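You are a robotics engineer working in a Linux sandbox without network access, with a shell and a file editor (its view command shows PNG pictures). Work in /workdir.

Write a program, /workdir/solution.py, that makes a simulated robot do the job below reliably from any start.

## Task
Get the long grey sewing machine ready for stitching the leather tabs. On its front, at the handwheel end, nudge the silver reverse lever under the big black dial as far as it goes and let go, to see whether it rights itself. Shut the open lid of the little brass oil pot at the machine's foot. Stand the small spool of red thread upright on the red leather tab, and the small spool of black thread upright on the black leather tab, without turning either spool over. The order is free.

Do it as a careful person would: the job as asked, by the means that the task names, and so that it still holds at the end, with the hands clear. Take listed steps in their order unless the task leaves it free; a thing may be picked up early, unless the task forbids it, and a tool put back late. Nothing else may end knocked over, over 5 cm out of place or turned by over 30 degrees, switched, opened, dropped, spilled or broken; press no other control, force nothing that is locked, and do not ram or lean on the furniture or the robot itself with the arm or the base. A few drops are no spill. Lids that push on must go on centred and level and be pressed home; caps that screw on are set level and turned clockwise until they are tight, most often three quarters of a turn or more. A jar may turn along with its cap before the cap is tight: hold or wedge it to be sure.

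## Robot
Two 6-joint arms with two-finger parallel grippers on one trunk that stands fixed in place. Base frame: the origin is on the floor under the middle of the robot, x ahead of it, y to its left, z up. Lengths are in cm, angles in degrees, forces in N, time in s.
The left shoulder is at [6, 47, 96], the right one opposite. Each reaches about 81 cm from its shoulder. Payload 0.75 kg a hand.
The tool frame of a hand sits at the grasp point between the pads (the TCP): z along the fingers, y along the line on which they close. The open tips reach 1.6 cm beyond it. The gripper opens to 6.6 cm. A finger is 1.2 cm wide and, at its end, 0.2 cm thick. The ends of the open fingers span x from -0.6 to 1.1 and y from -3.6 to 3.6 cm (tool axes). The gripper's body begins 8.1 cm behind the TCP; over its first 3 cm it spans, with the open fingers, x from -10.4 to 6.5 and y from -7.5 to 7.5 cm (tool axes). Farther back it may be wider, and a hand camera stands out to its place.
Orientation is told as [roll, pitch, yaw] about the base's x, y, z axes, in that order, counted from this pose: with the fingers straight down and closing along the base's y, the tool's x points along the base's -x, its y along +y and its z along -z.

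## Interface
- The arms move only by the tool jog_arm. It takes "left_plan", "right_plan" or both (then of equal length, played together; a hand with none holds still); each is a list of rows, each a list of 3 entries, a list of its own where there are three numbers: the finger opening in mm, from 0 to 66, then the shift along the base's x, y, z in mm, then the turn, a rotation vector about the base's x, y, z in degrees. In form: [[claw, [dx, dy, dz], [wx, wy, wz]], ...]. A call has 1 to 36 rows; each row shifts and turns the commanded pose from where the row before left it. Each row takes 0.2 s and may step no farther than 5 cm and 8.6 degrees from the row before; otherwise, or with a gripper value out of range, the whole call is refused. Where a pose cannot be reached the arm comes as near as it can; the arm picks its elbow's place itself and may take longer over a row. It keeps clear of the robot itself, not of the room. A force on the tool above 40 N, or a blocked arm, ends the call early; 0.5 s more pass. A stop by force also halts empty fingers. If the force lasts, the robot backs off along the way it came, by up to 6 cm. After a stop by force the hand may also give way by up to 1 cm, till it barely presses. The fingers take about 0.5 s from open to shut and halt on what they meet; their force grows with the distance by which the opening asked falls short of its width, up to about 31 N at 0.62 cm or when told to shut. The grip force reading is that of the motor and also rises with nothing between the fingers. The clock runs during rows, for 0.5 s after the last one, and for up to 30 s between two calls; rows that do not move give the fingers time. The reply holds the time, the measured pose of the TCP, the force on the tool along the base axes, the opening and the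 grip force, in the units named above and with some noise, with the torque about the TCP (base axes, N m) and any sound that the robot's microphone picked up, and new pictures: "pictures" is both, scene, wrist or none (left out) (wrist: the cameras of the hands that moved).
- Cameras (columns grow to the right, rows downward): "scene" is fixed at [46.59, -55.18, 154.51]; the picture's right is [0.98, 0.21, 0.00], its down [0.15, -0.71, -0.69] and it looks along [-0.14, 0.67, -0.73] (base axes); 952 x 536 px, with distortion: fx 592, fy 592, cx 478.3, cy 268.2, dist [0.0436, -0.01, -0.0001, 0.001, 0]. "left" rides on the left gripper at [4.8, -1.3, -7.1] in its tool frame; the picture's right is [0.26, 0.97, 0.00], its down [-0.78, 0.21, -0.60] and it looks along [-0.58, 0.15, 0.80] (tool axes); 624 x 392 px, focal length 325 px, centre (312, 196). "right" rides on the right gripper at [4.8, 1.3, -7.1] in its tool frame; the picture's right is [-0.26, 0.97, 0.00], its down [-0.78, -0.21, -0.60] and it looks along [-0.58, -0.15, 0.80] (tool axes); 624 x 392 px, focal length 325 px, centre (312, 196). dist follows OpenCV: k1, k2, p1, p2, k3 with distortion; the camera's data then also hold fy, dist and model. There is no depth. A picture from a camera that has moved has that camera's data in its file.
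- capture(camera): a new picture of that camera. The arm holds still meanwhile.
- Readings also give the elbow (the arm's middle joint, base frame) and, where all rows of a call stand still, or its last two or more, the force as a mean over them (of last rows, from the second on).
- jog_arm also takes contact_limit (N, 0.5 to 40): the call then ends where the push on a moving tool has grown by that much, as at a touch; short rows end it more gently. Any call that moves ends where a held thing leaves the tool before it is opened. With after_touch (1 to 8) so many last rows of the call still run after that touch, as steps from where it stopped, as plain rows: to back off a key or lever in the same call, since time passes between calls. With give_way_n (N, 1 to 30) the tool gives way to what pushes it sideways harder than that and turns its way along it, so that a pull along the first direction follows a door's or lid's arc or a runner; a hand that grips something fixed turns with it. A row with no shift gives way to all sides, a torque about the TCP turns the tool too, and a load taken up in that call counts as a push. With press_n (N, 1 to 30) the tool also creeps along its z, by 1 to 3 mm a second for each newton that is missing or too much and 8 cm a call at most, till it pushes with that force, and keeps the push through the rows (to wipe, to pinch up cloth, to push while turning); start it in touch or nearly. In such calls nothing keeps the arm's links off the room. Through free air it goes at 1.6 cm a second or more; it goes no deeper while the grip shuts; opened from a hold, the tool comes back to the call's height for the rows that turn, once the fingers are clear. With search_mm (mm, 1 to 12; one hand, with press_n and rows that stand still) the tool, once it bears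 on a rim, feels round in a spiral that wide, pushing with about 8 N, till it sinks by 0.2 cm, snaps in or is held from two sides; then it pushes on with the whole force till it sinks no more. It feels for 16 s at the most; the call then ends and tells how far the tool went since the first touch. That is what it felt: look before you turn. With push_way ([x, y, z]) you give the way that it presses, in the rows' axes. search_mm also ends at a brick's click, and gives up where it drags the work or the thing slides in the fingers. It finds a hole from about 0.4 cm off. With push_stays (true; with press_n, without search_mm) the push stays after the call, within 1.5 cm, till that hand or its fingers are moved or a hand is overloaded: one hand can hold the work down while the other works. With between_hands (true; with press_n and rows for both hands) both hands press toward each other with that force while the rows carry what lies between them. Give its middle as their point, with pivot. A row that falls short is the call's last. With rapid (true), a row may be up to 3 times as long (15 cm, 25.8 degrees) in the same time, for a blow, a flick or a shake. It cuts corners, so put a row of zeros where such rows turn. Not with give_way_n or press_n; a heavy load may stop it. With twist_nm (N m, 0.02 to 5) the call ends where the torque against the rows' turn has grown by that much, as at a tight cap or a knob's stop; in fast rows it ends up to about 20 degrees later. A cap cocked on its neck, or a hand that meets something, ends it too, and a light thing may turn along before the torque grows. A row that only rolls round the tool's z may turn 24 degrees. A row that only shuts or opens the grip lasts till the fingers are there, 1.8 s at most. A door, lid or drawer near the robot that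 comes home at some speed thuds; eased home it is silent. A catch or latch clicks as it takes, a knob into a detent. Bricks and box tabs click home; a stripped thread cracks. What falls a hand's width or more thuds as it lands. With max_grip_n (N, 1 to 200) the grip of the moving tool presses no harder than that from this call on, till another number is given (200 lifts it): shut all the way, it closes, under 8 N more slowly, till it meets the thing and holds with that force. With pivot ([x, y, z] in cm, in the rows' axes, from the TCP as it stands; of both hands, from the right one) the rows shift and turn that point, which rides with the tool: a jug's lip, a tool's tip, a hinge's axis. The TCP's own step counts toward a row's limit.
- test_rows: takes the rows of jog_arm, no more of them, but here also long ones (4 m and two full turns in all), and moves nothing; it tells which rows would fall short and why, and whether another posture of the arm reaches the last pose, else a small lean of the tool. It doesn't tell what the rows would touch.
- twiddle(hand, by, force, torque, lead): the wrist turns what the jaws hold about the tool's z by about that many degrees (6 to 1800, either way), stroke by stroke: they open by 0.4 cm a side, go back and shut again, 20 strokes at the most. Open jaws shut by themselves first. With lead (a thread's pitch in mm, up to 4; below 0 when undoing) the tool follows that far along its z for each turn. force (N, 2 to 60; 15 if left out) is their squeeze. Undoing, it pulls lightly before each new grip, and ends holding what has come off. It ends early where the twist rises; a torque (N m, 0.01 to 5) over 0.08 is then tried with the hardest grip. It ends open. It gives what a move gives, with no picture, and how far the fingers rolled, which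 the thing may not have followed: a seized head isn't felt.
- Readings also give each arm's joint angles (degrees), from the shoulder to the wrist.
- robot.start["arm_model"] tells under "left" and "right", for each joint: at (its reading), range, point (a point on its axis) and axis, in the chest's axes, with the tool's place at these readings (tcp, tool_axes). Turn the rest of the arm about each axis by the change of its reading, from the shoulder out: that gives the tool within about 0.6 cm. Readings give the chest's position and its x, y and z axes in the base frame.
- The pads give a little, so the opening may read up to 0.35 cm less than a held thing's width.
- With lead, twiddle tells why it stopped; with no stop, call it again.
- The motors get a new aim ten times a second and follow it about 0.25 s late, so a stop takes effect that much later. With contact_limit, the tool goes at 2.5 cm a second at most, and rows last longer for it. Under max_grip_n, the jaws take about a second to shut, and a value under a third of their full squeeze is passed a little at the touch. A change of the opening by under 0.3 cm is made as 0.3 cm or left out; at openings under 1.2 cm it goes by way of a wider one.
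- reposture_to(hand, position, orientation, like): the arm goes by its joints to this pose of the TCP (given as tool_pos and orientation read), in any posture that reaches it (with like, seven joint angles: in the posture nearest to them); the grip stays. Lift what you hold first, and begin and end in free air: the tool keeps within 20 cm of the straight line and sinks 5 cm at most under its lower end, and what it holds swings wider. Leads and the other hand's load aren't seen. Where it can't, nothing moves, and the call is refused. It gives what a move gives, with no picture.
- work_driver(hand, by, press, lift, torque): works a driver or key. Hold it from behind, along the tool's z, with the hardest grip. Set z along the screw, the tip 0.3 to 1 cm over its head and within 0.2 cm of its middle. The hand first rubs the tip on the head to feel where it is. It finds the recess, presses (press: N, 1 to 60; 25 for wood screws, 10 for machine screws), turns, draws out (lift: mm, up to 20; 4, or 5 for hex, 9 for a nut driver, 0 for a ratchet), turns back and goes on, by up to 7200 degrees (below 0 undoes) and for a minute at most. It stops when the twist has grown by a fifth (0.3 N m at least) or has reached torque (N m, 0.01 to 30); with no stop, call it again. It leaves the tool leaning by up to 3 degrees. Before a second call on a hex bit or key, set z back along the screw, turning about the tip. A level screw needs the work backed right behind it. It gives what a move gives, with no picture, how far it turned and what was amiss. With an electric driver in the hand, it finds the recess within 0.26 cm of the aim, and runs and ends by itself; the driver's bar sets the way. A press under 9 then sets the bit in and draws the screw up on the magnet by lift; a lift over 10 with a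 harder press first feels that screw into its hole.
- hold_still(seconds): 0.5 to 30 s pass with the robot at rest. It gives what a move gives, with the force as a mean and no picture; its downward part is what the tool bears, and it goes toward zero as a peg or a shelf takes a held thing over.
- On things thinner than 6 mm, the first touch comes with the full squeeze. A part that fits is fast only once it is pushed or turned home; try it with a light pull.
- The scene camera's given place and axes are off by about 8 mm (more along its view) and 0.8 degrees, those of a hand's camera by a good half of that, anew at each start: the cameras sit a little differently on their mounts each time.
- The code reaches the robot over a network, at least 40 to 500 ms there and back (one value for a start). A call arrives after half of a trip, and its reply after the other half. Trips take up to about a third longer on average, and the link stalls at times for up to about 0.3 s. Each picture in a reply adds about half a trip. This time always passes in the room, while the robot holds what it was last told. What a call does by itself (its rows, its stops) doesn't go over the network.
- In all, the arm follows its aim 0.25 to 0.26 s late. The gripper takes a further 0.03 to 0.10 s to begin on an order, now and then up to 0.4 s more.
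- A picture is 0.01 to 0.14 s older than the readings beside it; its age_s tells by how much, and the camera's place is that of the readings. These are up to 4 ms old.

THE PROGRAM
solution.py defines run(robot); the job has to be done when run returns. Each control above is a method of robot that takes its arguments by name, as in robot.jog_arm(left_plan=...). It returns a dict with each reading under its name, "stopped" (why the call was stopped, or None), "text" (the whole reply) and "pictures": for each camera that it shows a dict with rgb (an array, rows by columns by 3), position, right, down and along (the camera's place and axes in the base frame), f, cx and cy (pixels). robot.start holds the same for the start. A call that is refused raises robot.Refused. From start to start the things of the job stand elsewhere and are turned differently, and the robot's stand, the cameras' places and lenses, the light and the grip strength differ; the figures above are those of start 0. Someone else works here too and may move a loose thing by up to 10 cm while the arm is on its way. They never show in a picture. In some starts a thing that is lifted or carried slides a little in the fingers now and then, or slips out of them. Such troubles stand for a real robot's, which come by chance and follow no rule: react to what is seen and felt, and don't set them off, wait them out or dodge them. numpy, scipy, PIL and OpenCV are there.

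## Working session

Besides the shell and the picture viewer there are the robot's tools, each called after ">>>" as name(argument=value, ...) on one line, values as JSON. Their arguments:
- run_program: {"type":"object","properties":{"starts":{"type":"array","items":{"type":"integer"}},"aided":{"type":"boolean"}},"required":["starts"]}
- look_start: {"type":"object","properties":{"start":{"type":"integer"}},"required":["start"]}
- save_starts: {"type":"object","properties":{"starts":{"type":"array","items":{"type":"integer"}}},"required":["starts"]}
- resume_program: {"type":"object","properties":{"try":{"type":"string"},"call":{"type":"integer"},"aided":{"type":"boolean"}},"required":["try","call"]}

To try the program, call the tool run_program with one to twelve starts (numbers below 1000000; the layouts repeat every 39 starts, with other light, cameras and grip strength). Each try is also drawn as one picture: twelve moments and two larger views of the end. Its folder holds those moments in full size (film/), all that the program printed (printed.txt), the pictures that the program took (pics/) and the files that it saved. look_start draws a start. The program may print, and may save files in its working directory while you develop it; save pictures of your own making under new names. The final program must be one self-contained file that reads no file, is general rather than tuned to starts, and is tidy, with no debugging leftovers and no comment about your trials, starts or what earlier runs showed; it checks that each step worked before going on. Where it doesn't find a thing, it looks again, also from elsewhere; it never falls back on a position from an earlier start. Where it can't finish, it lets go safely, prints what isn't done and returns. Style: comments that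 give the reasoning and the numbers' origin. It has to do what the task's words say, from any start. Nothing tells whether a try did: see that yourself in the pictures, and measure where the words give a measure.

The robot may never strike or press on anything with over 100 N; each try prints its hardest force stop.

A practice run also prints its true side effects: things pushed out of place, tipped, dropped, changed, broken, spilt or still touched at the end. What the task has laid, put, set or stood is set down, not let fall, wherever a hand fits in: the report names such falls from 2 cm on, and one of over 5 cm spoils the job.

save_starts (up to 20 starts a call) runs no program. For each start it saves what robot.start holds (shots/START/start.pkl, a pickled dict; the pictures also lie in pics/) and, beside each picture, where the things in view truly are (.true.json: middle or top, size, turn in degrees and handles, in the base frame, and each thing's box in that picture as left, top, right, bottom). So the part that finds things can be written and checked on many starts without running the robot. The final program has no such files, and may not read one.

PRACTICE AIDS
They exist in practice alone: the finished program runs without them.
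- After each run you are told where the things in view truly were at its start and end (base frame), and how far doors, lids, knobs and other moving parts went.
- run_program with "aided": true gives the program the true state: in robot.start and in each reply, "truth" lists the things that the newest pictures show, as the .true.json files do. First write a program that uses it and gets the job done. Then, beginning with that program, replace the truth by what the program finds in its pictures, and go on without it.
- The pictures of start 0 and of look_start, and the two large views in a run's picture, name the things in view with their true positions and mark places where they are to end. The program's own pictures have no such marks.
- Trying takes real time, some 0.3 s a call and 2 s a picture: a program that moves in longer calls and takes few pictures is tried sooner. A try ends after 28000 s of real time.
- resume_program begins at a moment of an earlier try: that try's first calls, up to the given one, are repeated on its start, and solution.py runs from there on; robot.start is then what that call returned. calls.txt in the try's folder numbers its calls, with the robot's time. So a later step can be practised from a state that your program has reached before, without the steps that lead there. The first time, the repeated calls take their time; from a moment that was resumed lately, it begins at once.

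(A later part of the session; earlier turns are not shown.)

View /workdir/view/z.png

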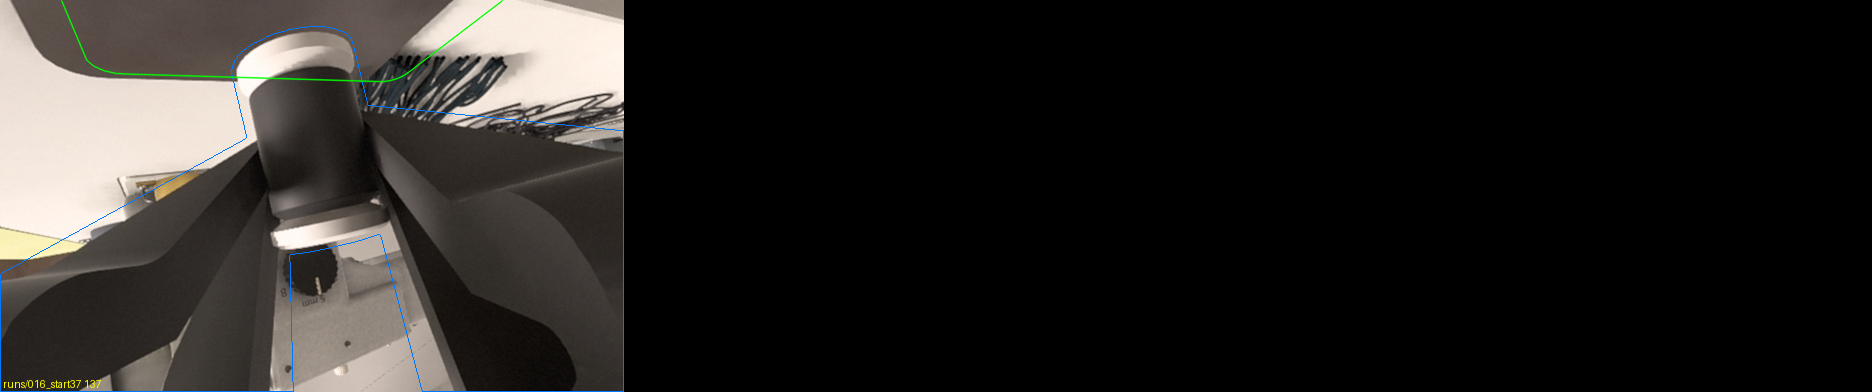

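```bash
cd /workdir && ls dev && wc -l dev/p*.py && cat dev/p4_task.py
```

```text
base.py
blk.py
build.sh
camerr.py
d.sh
e.py
e1.py
e2.py
ed1.py
ev.py
feat.pkl
fin.py
final.py
final_v1.py
geo.py
geo1.pkl
geo1.py
geo2.py
geo3.py
geo4.py
inject.py
lay.py
lg.py
mont.py
old_hand.py
p0_debug.py
p1_vision.py
p2_room.py
p3_hand.py
p4_task.py
p5_debug.py
reach.py
scat.py
tab.py
tp.py
tv.py
v1
whl.py
whl2.py
z1.py
z10.py
z11.py
z12.py
z13.py
z14.py
z15.py
z16.py
z17.py
z2.py
z3.py
z4.py
z5.py
z6.py
z7.py
z8.py
z9.py
zoom.py
   38 dev/p0_debug.py
  507 dev/p1_vision.py
  157 dev/p2_room.py
  159 dev/p3_hand.py
  475 dev/p4_task.py
    8 dev/p5_debug.py
 1344 total


# ---------------------------------------------------------------------------------------------
# The job
# ---------------------------------------------------------------------------------------------

COLOURS = ("red", "black")
GRIP_HEIGHT = 3.0     # on the spool's axis: above its centre of mass, the tips well off the table
CARRY_HEIGHT = 2.2    # of the spool's foot: 0.6 for a tab, 1 for the arm's sag, and some to spare
GRIP_FORCE = 15.0     # N, half the full squeeze: ample for a spool, and easy on its thread
PUSH_TILT = 48        # for lever and lid: steeper, the hand's housing nears the machine's front
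ANY_SIDE = sorted(range(-70, 71, 10), key=abs)

# Views for finding the machine, over the robot's own deck: the TCP, the yaw and the tilt.
MACHINE_VIEWS = [((30, 26, 110), -25, 22), ((30, 16, 110), -5, 22), ((28, 8, 112), -15, 15),
                 ((28, 34, 112), -15, 28), ((26, 20, 112), -45, 15), ((28, 40, 112), 10, 22)]
# Points to look at, spread over the free table at the handwheel end, the nearer ones first.
TABLE_POINTS = [(-8, -12), (-19, -3), (-12, -25), (1, -20), (-7, 0), (-18, -14), (0, -33),
                (-15, -36), (11, -22), (-14, 10), (10, -34), (3, -12)]

Plan = namedtuple("Plan", "merit colour hand pick put")


def way_in(yaw, tilt):
    """The direction in which a hand closes in on a spool. It is a little flatter than the
    fingers, which keeps the whole spool in the camera's view."""
    return pointing(yaw, tilt + 15)[:, 2]


def stops_at(foot):
    """Where the TCP comes by in taking or leaving a spool that stands on `foot`."""
    grip = foot + GRIP_HEIGHT * UP
    return lambda yaw, tilt: np.vstack([grip - np.outer([0, 2.5, 5.5, 11], way_in(yaw, tilt)),
                                        grip + (CARRY_HEIGHT + 0.8) * UP])


class Job:
    def __init__(self, robot):
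        self.left, self.right = Hand(robot, "left"), Hand(robot, "right")
        self.hands = self.right, self.left  # the right one first: it is at the handwheel end
        self.machine_found = self.lid_shut = False
        self.spools, self.tabs = {}, {}     # by colour, as last seen
        self.leads = []                     # places where one of them went missing
        self.standing = set()               # the colours whose spools were seen on their tabs
        self.turns = []                     # the colours in the order in which they were taken up
        self.tried = []                     # colour, side and tilt of each attempt at a spool
        self.troubles = 0

    # ----- Getting about -----

    def solids(self, but=None):
        if not self.machine_found:
            return []
        spools = [spool_solid(foot) for colour, foot in self.spools.items() if colour != but]
        return MACHINE_SOLIDS + FITTING_SOLIDS + spools + ([] if self.lid_shut else [OPEN_LID_SOLID])

    def follow_route(self, hand, position, axes):
        poses = route(hand, position, axes, hand_points(hand.opening), self.solids())
        hand.play([row for pose in poses for row in hand.rows_to(*pose, step=4.0)])

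    def park(self, hand):
        """Over the robot's own deck, in front of the shoulder: clear of table and other arm."""
        position = hand.shoulder + [24, 0, 16]
        if np.linalg.norm(hand.aim - position) > 3:
            self.follow_route(hand, position, pointing(0, 0))

    def travel(self, hand, position, axes):
        self.park(self.left if hand is self.right else self.right)
        self.follow_route(hand, position, axes)

    def look_at(self, hands, point, distance, tilts, asides=ANY_SIDE):
        """Bring a camera to that distance, with the point between the fingertips in its picture.
        The first of the hands and tilts that has room and ease is taken. Gives hand and picture."""
        for hand, tilt in itertools.product(hands, tilts):
            ahead = hand.eye + distance * unit(TIPS - hand.eye)
            stance = best_stance(hand, lambda *angles: (point - pointing(*angles) @ ahead)[None],
                                 hand_points(FULL_OPEN), self.solids(), tilt, asides)
            if stance.room > 2.0:
                axes = pointing(stance.yaw, tilt)
                dbg("look_at", hand.side, np.array(point), distance, np.round(stance, 1))
                self.travel(hand, point - axes @ ahead, axes)
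                return hand, hand.look()
        raise OutOfReach("no hand can look there")

    def back_off(self, hand):
        """Leave what is between or under the fingers, by the steepest way that has room and ease."""
        # Friction holds a rising arm 1.5 below its command, so the command rises by that first.
        start, points = hand.tcp + 1.5 * UP, hand_points(hand.width) @ hand.axes.T

        def merit(slant):
            path = start + np.outer([2, 4, 6, 8], turn(-slant * hand.axes[:, 1]) @ UP)
            room = clearance(path[:, None] + points, self.solids())
            return min(room, 1.8) + min(ease(hand, path, hand.axes), 0) - 0.005 * slant

        way = turn(-max(range(0, 76, 15), key=merit) * hand.axes[:, 1]) @ UP
        dbg("back_off", way)
        hand.play(hand.rows_to(start, step=0.8) + hand.rows_to(start + 8 * way, step=1.5))

    def recover(self, hand):
        """After trouble: set down what is held, and bring the hand up and open."""
        if hand.holds:
            hand.let_go(lowest=1.8)   # any lower, the fingertips are on the table
        elif hand.opening == 0 and hand.width > 0.3:   # a rim is pinched: just release it
            hand.grip(min(hand.width + 1.0, FULL_OPEN))
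        if hand.opening < FULL_OPEN or self.machine_found and hand.tcp[2] < 10:
            self.back_off(hand)
            hand.grip(FULL_OPEN)

    def persist(self, step, tries):
        """Try a step till it ends without trouble. Tells whether it did."""
        for _ in range(tries):
            try:
                step()
                return True
            except Trouble as trouble:
                dbg("TROUBLE", trouble)
                print(f"Trouble: {trouble}.")
                self.troubles += 1
            for hand in self.hands:
                try:
                    self.recover(hand)
                except Trouble as trouble:
                    print(f"Trouble in backing off: {trouble}.")
        return False

    # ----- The machine -----

    @property
    def pot_top(self):
        return LID_TOP if self.lid_shut else POT_RIM

    def learn(self, hand, fit):
        """Tell places from the machine as this fit has it. Gives the picture anew, in those terms."""
        hand.learn(fit)
        self.spools = {colour: foot - fit.values for colour, foot in self.spools.items()}
        self.tabs = {colour: Tab(tab.middle - fit.values, tab.yaw) for colour, tab in self.tabs.items()}
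        return hand.picture()

    def find_machine(self):
        hand = self.left
        for position, yaw, tilt in MACHINE_VIEWS:
            self.travel(hand, np.array(position, float), pointing(yaw, tilt))
            fit = find_machine(hand.look(), POT_RIM, hand.lean_spread)
            tag(kind="findmachine", fit=fit and tuple(fit))
            if fit:
                hand.learn(fit)
                self.right.move_origin(hand.origin)
                self.machine_found = True
                return
        raise Trouble("the oil pot and the dial were not found")

    def sight_machine(self, hand, distance, tilt, point=(0, 8, 9)):
        """Look at a point between pot and dial; if they don't show well, from elsewhere."""
        for farther, shift in ((0, (0, 0, 0)), (3, (0, -2, 0)), (6, (0, 2, -1)), (9, (0, 0, -1))):
            try:
                _, picture = self.look_at([hand], np.add(point, shift), distance + farther,
                                          [tilt, tilt + 10, tilt - 10], hand.squarer)
            except OutOfReach:
                continue
            fit = fit_machine(picture, self.pot_top, np.zeros(3), 2.0, hand.lean_spread + 0.5) \
                or find_machine(picture, self.pot_top, hand.lean_spread)
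            tag(kind="sight", fit=fit and tuple(fit), top=self.pot_top)
            if fit:
                return self.learn(hand, fit)
        raise Trouble(f"the {hand.side} hand gets no view of the oil pot and the dial")

    def pushing_axes(self, tips):
        """The left hand's axes for bringing its shut fingertips to these places on the machine.
        A flatter hand reaches farther, but brings its camera nearer the table."""
        points = hand_points(0)
        stances = [best_stance(self.left, lambda *angles: tips - pointing(*angles) @ TIPS,
                               points[points[:, 2] < -2], MACHINE_SOLIDS, tilt, self.left.squarer)
                   for tilt in (PUSH_TILT, PUSH_TILT + 6, PUSH_TILT + 12)]
        stance = max(stances, key=lambda stance: min(stance.merit, 2.5) - 0.03 * stance.tilt)
        dbg("stance", np.round(stance, 1))
        if stance.room < 0.5:
            raise OutOfReach("the left hand has no room to push")
        return pointing(stance.yaw, stance.tilt)

    def view_lever(self, position, axes):
        """A picture from right above the paddle, with the machine placed anew by its dial."""
        hand = self.left
        hand.go(position, axes, step=1.5)
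        fit = fit_dial(hand.look())
        tag(kind="lever", fit=fit and tuple(fit), top=self.pot_top)
        return self.learn(hand, fit) if fit else hand.picture()

    def try_lever(self):
        hand = self.left
        # The slanting fingertips touch with their lower edge, 0.35 under their middle.
        spot = PADDLE + 0.35 * UP
        for distance in (26, 20):   # the first look makes it safe to come as near as the second
            self.sight_machine(hand, distance, PUSH_TILT)
        axes = self.pushing_axes(spot + np.outer([-2.3, 2.5], UP))
        above = spot + [-1, 0, 2.5] - axes @ TIPS
        before = self.view_lever(above, axes)
        hand.grip(0)
        touch = spot - hand.axes @ TIPS
        hand.settle(touch + 0.9 * UP, 0.3)
        dbg("tips", hand.tips)
        # The paddle sinks by 2.2. A hand that stalls in the first half of that has met a stiff
        # spring and presses on; one that sinks by half as much again has slipped off.
        stalled = hand.press_down(0.5, 1.0, touch[2] - 3.3)
        if stalled and hand.tcp[2] > touch[2] - 1.3:
            stalled = hand.press_down(0.5, 2.0, touch[2] - 3.3)
        dbg("tips", hand.tips, stalled, hand.lift)
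        if not stalled or hand.tcp[2] > touch[2] - 1.3:
            raise Trouble("the lever was not felt to reach its stop")
        hand.go(above + 1.5 * UP, step=0.7)
        hand.grip(FULL_OPEN)
        # The lever's stroke is some 22 degrees; a third of that is well over what the match errs by.
        swing = lever_swing(before, self.view_lever(hand.aim + above - hand.tcp, axes))
        dbg("swing", swing, DEBUG[-1][1].max())
        print("The reverse lever went to its stop and was let go;",
              "the picture does not tell whether it righted itself." if swing is None else
              "it righted itself." if swing < 7 else f"it stayed {swing} degrees down.")

    def check_lid(self):
        self.lid_shut = lid_looks_shut(self.sight_machine(self.left, 27, 35, point=(0, 5.5, 8.5)))
        tag(kind="lid")
        dbg("lid looks shut", self.lid_shut, np.round(DEBUG[-1][1:], 2))
        return self.lid_shut

    def push_lid(self):
        hand = self.left
        # The lid reaches 5.9 from its hinge; the fingertips push it at 4, a little on the near side.
        angles = np.radians([120, 100, 85, 70, 55, 40, 30])
        arc = LID_HINGE + np.c_[np.full(len(angles), -0.4), -4 * np.cos(angles), 4 * np.sin(angles)]
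        behind = np.array([-0.4, 6.3, 10.3])   # in the gap between the open lid and the dial
        self.sight_machine(hand, 20, PUSH_TILT)
        axes = self.pushing_axes(np.vstack([behind, arc, arc[-1] - 1.5 * UP]))
        hand.grip(0)
        hand.go(behind + [-3.5, 0, 1] - axes @ TIPS, axes, step=1.5)
        tips = hand.axes @ TIPS
        hand.settle(behind - tips, 0.35)
        dbg("tips", hand.tips)
        lag = (hand.aim - hand.tcp) * X - 0.3 * Y
        hand.play([row for point in arc for row in hand.rows_to(point - tips + lag, step=0.5)])
        hand.press_down(0.5, 1.0, LID_TOP - 0.8 - tips[2])
        if hand.tips[2] > LID_TOP + 0.8:   # it may be a stiff hinge rather than the pot's rim
            hand.press_down(0.5, 1.5, LID_TOP - 0.8 - tips[2])
        dbg("tips", hand.tips, hand.lift)
        self.lid_shut = hand.tips[2] < LID_TOP + 1.5   # as felt; the picture has the last word
        self.back_off(hand)
        hand.grip(FULL_OPEN)

    def shut_lid(self):
        if not self.check_lid():
            self.push_lid()
            if not self.check_lid():
                raise Trouble("the lid does not look shut")
        print("The oil pot is shut.")

    # ----- Keeping track of spools and tabs -----

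    def varied(self, tilts):
        """The tilts in an order that changes with each trouble, so that a look is not just repeated."""
        return np.roll(tilts, -self.troubles)

    def survey(self):
        """Look over the table till both spools and both tabs are known, or there is no more of it."""
        points, self.leads = self.leads + TABLE_POINTS, []
        for point in points:
            if len(self.spools) == len(self.tabs) == 2:
                return
            try:
                hand, picture = self.look_at(self.hands, np.r_[point, 3], 32, self.varied([10, 18, 26]))
            except OutOfReach:
                continue
            spools = {}  # DEBUG
            for colour in COLOURS:
                foot = find_spool(picture, colour, hand.lean_spread)
                if foot is not None:
                    self.spools.setdefault(colour, foot)
                    spools[colour] = foot  # DEBUG
                    picture.hide(spool_hull(foot))
                tab = colour not in self.tabs and find_tab(picture, colour, hand.lean_spread)
                if tab:
                    self.tabs[colour] = tab
            dbg("search", {c: np.round(f, 1).tolist() for c, f in spools.items()}, {c: np.round([*t.middle, t.yaw], 1).tolist() for c, t in self.tabs.items()})
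            tag(kind="search", spools=spools, tabs={c: tuple(t) for c, t in self.tabs.items()})

    def spot_spool(self, picture, colour, leeway):
        """The spool's foot in this picture; it is trouble if that is over `leeway` from its place."""
        before = self.spools[colour]
        foot = fit_spool(picture, colour, before, 0.7)
        if foot is None:
            foot = find_spool(picture, colour, 1.0)
        dbg("spool", colour, before, foot)
        if foot is None or np.linalg.norm(foot - before) > leeway:
            tag(kind="spool", colour=colour, before=before, foot=foot)
            del self.spools[colour]
            self.leads.append(before[:2] if foot is None else foot[:2])
            self.standing.discard(colour)
            raise Trouble(f"the {colour} spool is not where it was")
        return foot

    def sight_spool(self, picture, colour, leeway):
        """Place a spool anew. If the other has left its place, it may now stand in the hand's way."""
        before = self.spools[colour]  # DEBUG
        self.spools[colour] = self.spot_spool(picture, colour, leeway)
        tag(kind="spool", colour=colour, before=before, foot=self.spools[colour])
        for other in set(self.spools) - {colour}:
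            if in_plain_view(picture, self.spools[other], self.solids(but=other)):
                self.spot_spool(picture, other, 3.5)

    def near_tab(self, colour):
        return np.linalg.norm(self.spools[colour] - self.tabs[colour].middle) < TAB_LENGTH / 2

    def inspect(self, colour):
        """Take a close look at a tab. Tells whether its spool stands on it with its whole foot."""
        before = self.tabs[colour]
        _, picture = self.look_at(self.hands, before.middle + 3 * UP, 22, self.varied([10, 20, 30]))
        near = self.near_tab(colour)
        if near:
            self.sight_spool(picture, colour, TAB_LENGTH / 2)
            picture.hide(spool_hull(self.spools[colour]))
        tab = fit_tab(picture, colour, before, 1.0, 0.5) or find_tab(picture, colour, 1.0)
        tag(kind="inspect" if near else "tab", colour=colour, before=tuple(before), tab=tab and tuple(tab))
        dbg("tab", colour, np.r_[before], tab and np.r_[tab])
        if not tab:
            self.leads.append(self.tabs.pop(colour).middle[:2])
            raise Trouble(f"the {colour} tab is not where it was")
        self.tabs[colour] = tab
        # The way to the foot is surer than its distance, so that way is followed to the tab's level.
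        way = self.spools[colour] - picture.eye
        foot = picture.eye + way * (tab.middle - picture.eye)[2] / way[2]
        along, across, _ = np.abs((foot - tab.middle) @ turn(tab.yaw * UP))
        dbg("INSPECT", colour, (foot - tab.middle) @ turn(tab.yaw * UP), near)
        rim = SPOOL_RADIUS + 0.3   # 0.3 for what the picture leaves in doubt
        if near and along + rim < TAB_LENGTH / 2 and across + rim < TAB_WIDTH / 2:
            self.standing.add(colour)
        return colour in self.standing

    # ----- Moving a spool -----

    def plan(self, colour):
        """The best hand and stances. The tilt stays the same, so the spool stays upright, and both
        stances turn to the same side, so the wrist need not pass through straight between them."""
        plans, points, solids = [], hand_points(FULL_OPEN), self.solids(but=colour)
        for hand, tilt, side in itertools.product(self.hands, range(10, 56, 5), (1, -1)):
            asides = side * np.arange(0, 71, 5)
            pick, put = (best_stance(hand, stops_at(foot), points, solids, tilt, asides)
                         for foot in (self.spools[colour], self.tabs[colour].middle))
            # 20 degrees show the spool well; from 50 on the camera comes near the table. The right
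            # hand has done the looking. What has been tried before is not tried again so readily.
            cost = 0.02 * abs(tilt - 20) + 0.1 * max(tilt - 50, 0) + (hand is self.left)
            cost += 0.2 * self.tried.count((colour, hand.side, tilt))
            plans.append(Plan(min(pick.merit, put.merit) - cost, colour, hand, pick, put))
        return max(plans, key=lambda plan: plan.merit)

    def check_plan(self, plan):
        """Where room is short, plan anew from one picture of both the spool and the machine."""
        if plan.pick.room < 3.0:
            toward_pot = self.spools[plan.colour] + [0, 2, 3]
            hand, picture = self.look_at([plan.hand], toward_pot, 24, [25, 35, 45])
            fit = fit_machine(picture, self.pot_top, np.zeros(3), 1.5, hand.lean_spread)
            tag(fit=fit and tuple(fit), top=self.pot_top)
            self.sight_spool(self.learn(hand, fit) if fit else picture, plan.colour, 3.0)
            plan = self.plan(plan.colour)
        dbg("PLAN", plan.colour, plan.hand.side, np.round(plan.pick, 1), np.round(plan.put, 1))
        self.tried.append((plan.colour, plan.hand.side, plan.pick.tilt))
        if min(plan.pick.room, plan.put.room) < -0.5:   # the boxes are that much larger than the hand
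            raise Trouble(f"no hand gets at the {plan.colour} spool")
        return plan

    def take(self, plan):
        """Close in with a look at each stage, and grip. Gives the spool's foot and axis in tool axes."""
        hand, colour = plan.hand, plan.colour
        way = way_in(plan.pick.yaw, plan.pick.tilt)

        def grip():
            return self.spools[colour] + GRIP_HEIGHT * UP

        # Each stage halves the distance, and with it what the hand's lean makes of the spool's
        # place. The open fingers leave 1.9 on either side, so a change of up to 1.5 is harmless.
        self.travel(hand, grip() - 11 * way, pointing(plan.pick.yaw, plan.pick.tilt))
        self.sight_spool(hand.look(), colour, 3.0)
        hand.go(grip() - 5.5 * way, step=1.5)
        self.sight_spool(hand.look(), colour, 1.5)
        for _ in range(3):
            hand.settle(grip(), 0.3)
            self.sight_spool(hand.look(), colour, 1.5)
            dbg("miss", (grip() - hand.tcp) @ hand.axes)
            if np.linalg.norm(grip() - hand.tcp) < 0.4:
                break
        hand.grip(0, max_grip_n=GRIP_FORCE)
        hand.check_hold()
        return hand.sight_held(hand.look(), hand.axes.T @ (self.spools[colour] - hand.tcp), hand.axes[2])

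    def carry(self, plan, foot, axis):
        """Bring the held spool over its tab, low and slowly. Gives where the TCP has to set it down."""
        hand, colour = plan.hand, plan.colour
        axes = pointing(plan.put.yaw, plan.put.tilt)
        height = hand.tcp[2] + CARRY_HEIGHT
        hand.settle(np.r_[hand.tcp[:2], height], 0.7)
        hand.check_hold()
        over = np.r_[(self.tabs[colour].middle - axes @ foot)[:2], height]
        points = np.vstack([hand_points(hand.width), spool_hull(foot, axis)])
        for position, turned in route(hand, over, axes, points, self.solids(but=colour), level=True):
            hand.go(np.r_[position[:2], hand.aim[2] + 0.7 * (height - hand.tcp[2])], turned, step=1.5)
            hand.check_hold()
        picture = hand.look()
        foot, axis = hand.sight_held(picture, foot, axis)
        picture.hide(hand.tcp + spool_hull(foot, axis) @ hand.axes.T)
        # A flat hand's camera shows just a fifth of the tab's outline beyond the spool.
        tab = fit_tab(picture, colour, self.tabs[colour], 1.0, 0.15)
        tag(kind="over", colour=colour, before=tuple(self.tabs[colour]), tab=tab and tuple(tab))
        dbg("tab", np.r_[self.tabs[colour]], tab and np.r_[tab])
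        if tab:
            self.tabs[colour] = tab
        return self.tabs[colour].middle - hand.axes @ foot

    def move_spool(self, plan):
        hand = plan.hand
        foot, axis = self.take(plan)
        try:
            rest = self.carry(plan, foot, axis)
            hand.settle(rest + 1.0 * UP, 0.4)
            hand.let_go(lowest=rest[2] - 1.5)
            dbg("rest", hand.tcp - rest)
        finally:
            # Whether set down or slipped, the spool is now about under the fingers.
            self.spools[plan.colour] = (hand.tcp + hand.axes @ foot) * [1, 1, 0]
            if hand.opening == 0: hand.look(); tag(kind="trouble")  # DEBUG
        self.back_off(hand)

    def next_colour(self):
        """Spools away from their tabs come first, and of two the easier: it may be in the other's
        way. One that has given trouble waits for the other."""
        self.survey()
        known = [colour for colour in COLOURS
                 if colour in self.spools and colour in self.tabs and colour not in self.standing]
        if not known:
            raise Trouble("a spool or a tab was not found")
        colour = min(known, key=lambda colour: (self.near_tab(colour), self.turns.count(colour),
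                                                -self.plan(colour).merit))
        self.turns.append(colour)
        return colour

    def stand_spools(self):
        if not self.turns:
            # This tells the right hand its lean, and where the machine is by its own readings.
            self.persist(lambda: self.sight_machine(self.right, 30, 35), 1)
        for _ in range(8):
            colour = self.next_colour()
            if not self.inspect(colour):
                # The other spool may be knocked or moved meanwhile, so it will get another look.
                self.standing.clear()
                self.move_spool(self.check_plan(self.plan(colour)))
                self.inspect(colour)
            if len(self.standing) == 2:
                print("Both spools stand on their tabs.")
                return
        raise Trouble("the spools do not stay on their tabs")

    def stand_clear(self):
        for hand in self.hands:
            self.park(hand)


def run(robot):
    job, undone = Job(robot), []
    found = job.persist(job.find_machine, 2)
    # The machine comes first: with its lid down, the hand has more room for spools near the pot.
    if not (found and job.persist(job.try_lever, 3)):
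        undone.append("the reverse lever was not tried to its stop")
    if not (found and job.persist(job.shut_lid, 3)):
        undone.append("the oil pot is not shut")
    if not (found and job.persist(job.stand_spools, 8)):
        undone += [f"the {colour} spool was not seen standing on its tab"
                   for colour in COLOURS if colour not in job.standing]
    if not job.persist(job.stand_clear, 2):
        undone.append("the hands are not clear")
    print("Not done: " + "; ".join(undone) + "." if undone else "The machine is ready.")
```

```bash
cd /workdir && cat dev/p3_hand.py
```

```text
# ---------------------------------------------------------------------------------------------
# The hands
# ---------------------------------------------------------------------------------------------

class Hand:
    """One arm with its camera. Places are told from `origin`, which is where this hand last saw
    the machine; axes given to it and taken from it are the hand's true ones."""

    def __init__(self, robot, side):
        self.robot, self.side = robot, side
        start = robot.start
        self.origin = np.zeros(3)
        self.shoulder = np.add(start["chest position"], start["arm_model"][side]["point"][1])
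        # Turns from straight out of the shoulder toward facing the machine squarely.
        self.squarer = np.array([20, 30, 40, 10, 50, 60, 0]) * np.sign(self.shoulder[1])
        self.lean = np.eye(3)           # from the axes that the motors tell to the true ones
        self.lean_spread = 3.0          # how well that is known: 2 to 6 degrees to begin with
        self.camera_shift, self.camera_match, self.palest = np.zeros(3), 0.0, None
        self.opening = FULL_OPEN
        self.note(start)
        self.aim, self.aim_axes = self.tcp, self.told_axes      # the commanded pose
        self.picture()

    def note(self, reply):
        LOG.append((self.side, reply))  # DEBUG
        self.reply = reply
        self.tcp = reply[self.side + "_tool_pos"] - self.origin
        angles = reply[self.side + "_orientation"]
        self.told_axes = Rotation.from_euler("xyz", angles, degrees=True).as_matrix() @ FINGERS_DOWN
        self.width = reply[self.side + "_gripper_width"]
        self.lift = reply[self.side + "_wrist_force"][2]   # the upward push on the tool

    @property
    def axes(self):
        return self.told_axes @ self.lean

    @property
    def tips(self):
        return self.tcp + self.axes @ TIPS

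    @property
    def holds(self):
        # The thread is 2.56 thick, the flanges 2.8, and the pads read up to 0.35 less.
        return self.opening == 0 and 1.9 < self.width < 3.2

    def picture(self):
        """The picture of the last reply."""
        data = self.reply["pictures"][self.side]
        given_eye = self.told_axes.T @ (data["position"] - self.origin - self.tcp)
        view = np.array([data["right"], data["down"], data["along"]]) @ self.told_axes
        if self.camera_match < 0.85 and self.width > FULL_OPEN - 0.1:
            # The fingers stay dark while the ground behind them changes, so the palest value
            # that each pixel has had shows them best.
            self.palest = data["rgb"] if self.palest is None else np.maximum(self.palest, data["rgb"])
            in_tool_axes = Picture(dict(data, rgb=self.palest), given_eye, view, np.zeros(3))
            shift, match = find_camera_shift(in_tool_axes)
            if match > self.camera_match:
                self.camera_shift, self.camera_match = shift, match
            dbg(self.side, "camera", shift, match)
        self.eye = given_eye + self.camera_shift
        picture = Picture(data, self.tcp + self.axes @ self.eye, view @ self.axes.T, self.tcp)
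        for side in (1, -1):
            picture.hide(self.tcp + finger(side, self.width) @ self.axes.T)
        keep_picture(self, self.reply)  # DEBUG
        return picture

    def look(self):
        # A resting row, unlike capture, brings the hand's pose along with the picture.
        self.play(self.rest_rows(), pictures="wrist")
        return self.picture()

    def move_origin(self, shift):
        self.origin, self.shoulder = self.origin + shift, self.shoulder - shift
        self.tcp, self.aim = self.tcp - shift, self.aim - shift

    def learn(self, fit):
        """Take over what a fit of the machine tells of its place and of the hand's lean."""
        dbg("M", self.side, self.origin + fit.values, fit.values, fit.lean, fit.in_view, fit.matched)
        self.move_origin(fit.values)
        self.lean, self.lean_spread = self.told_axes.T @ turn(fit.lean) @ self.axes, 1.5

    def play(self, rows, **options):
        """Run rows, 36 to a call."""
        for first in range(0, len(rows), 36):
            try:
                self.note(self.robot.jog_arm(**{self.side + "_plan": rows[first:first + 36]}, **options))
                fault = "out of reach" if "out of reach" in self.reply["text"] else self.reply["stopped"]
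            except self.robot.Refused as refusal:
                fault = f"refused: {refusal}"
            dbg_jog(self)
            if fault:
                self.aim, self.aim_axes = self.tcp, self.told_axes
                raise Trouble(f"the {self.side} hand's move ended early ({fault})")

    def rows_to(self, position, axes=None, step=3.0):
        """Rows for a straight move of the commanded pose, `step` cm and 6 degrees at most each."""
        told = self.aim_axes if axes is None else axes @ self.lean.T
        shift, rotation = position - self.aim, turn_between(self.aim_axes, told)
        count = int(max(1, np.ceil(np.linalg.norm(shift) / step), np.ceil(np.linalg.norm(rotation) / 6)))
        self.aim, self.aim_axes = np.array(position, float), told
        return [[10 * self.opening, (10 * shift / count).tolist(), (rotation / count).tolist()]] * count

    def rest_rows(self):
        return [[10 * self.opening, [0, 0, 0], [0, 0, 0]]]

    def go(self, position, axes=None, step=3.0):
        self.play(self.rows_to(position, axes, step))

    def settle(self, position, within, axes=None):
        """Bring the hand itself there: the soft joints trail, so the command moves by the miss."""
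        for _ in range(4):
            miss = position - self.tcp
            if np.linalg.norm(miss) < within:
                return
            if np.linalg.norm(self.aim - self.tcp) > 4.5:   # more than friction and load explain
                raise Trouble(f"something holds the {self.side} hand back")
            # Sticking joints come loose with a jerk, so the command goes a little short.
            self.go(self.aim + miss - 0.08 * unit(miss), axes, step=0.8)

    def press_down(self, step, beyond, lowest, share=0.2):
        """Sink by steps till the command has gone `beyond` cm with the hand following by less than
        that share of each; False if it sinks to the height `lowest` instead. The arm yields a cm
        to 9 N, and unlike the force reading, the stalling is not blurred by the joints' friction."""
        start, free = self.tcp, min(self.aim[2], self.tcp[2] - 0.3)
        drift = np.zeros(3)
        while self.tcp[2] > lowest:
            if free - self.aim[2] > beyond - 0.01 or self.lift > 28:   # calls end at 40 N
                return True
            height = self.tcp[2]
            self.go(self.aim - step * UP - drift / 2, step=0.25)
            drift = np.zeros(3)
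            if height - self.tcp[2] > share * step:
                free, drift = self.aim[2], (self.tcp - start) * [1, 1, 0]
        return False

    def grip(self, opening, **options):
        self.opening = opening
        self.play(self.rest_rows(), **options)

    def check_hold(self):
        if not self.holds:
            raise Trouble(f"the spool is not in the {self.side} hand's fingers")

    def sight_held(self, picture, foot, axis):
        """How the spool sits in the fingers now, or, failing that, how it sat; in tool axes."""
        seen = fit_held_spool(picture, self.tcp + self.axes @ foot, self.axes @ axis)
        tag(kind="held", foot=seen and seen[0], axis=seen and seen[1])
        dbg("held", foot, seen and self.axes.T @ (seen[0] - self.tcp), seen and np.degrees(seen[1][:2]), DEBUG[-1][1])
        return (self.axes.T @ (seen[0] - self.tcp), self.axes.T @ seen[1]) if seen else (foot, axis)

    def let_go(self, lowest):
        """Lower what the hand holds till it rests, take the arm's push off it again, and open."""
        # A spool gives a little in the fingers, so half a step already counts as stalling.
        self.press_down(0.35, 0.7, lowest, share=0.5)
        dbg("down", self.tcp, lowest)
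        self.go(self.aim + 0.7 * UP)
        self.grip(FULL_OPEN)
```

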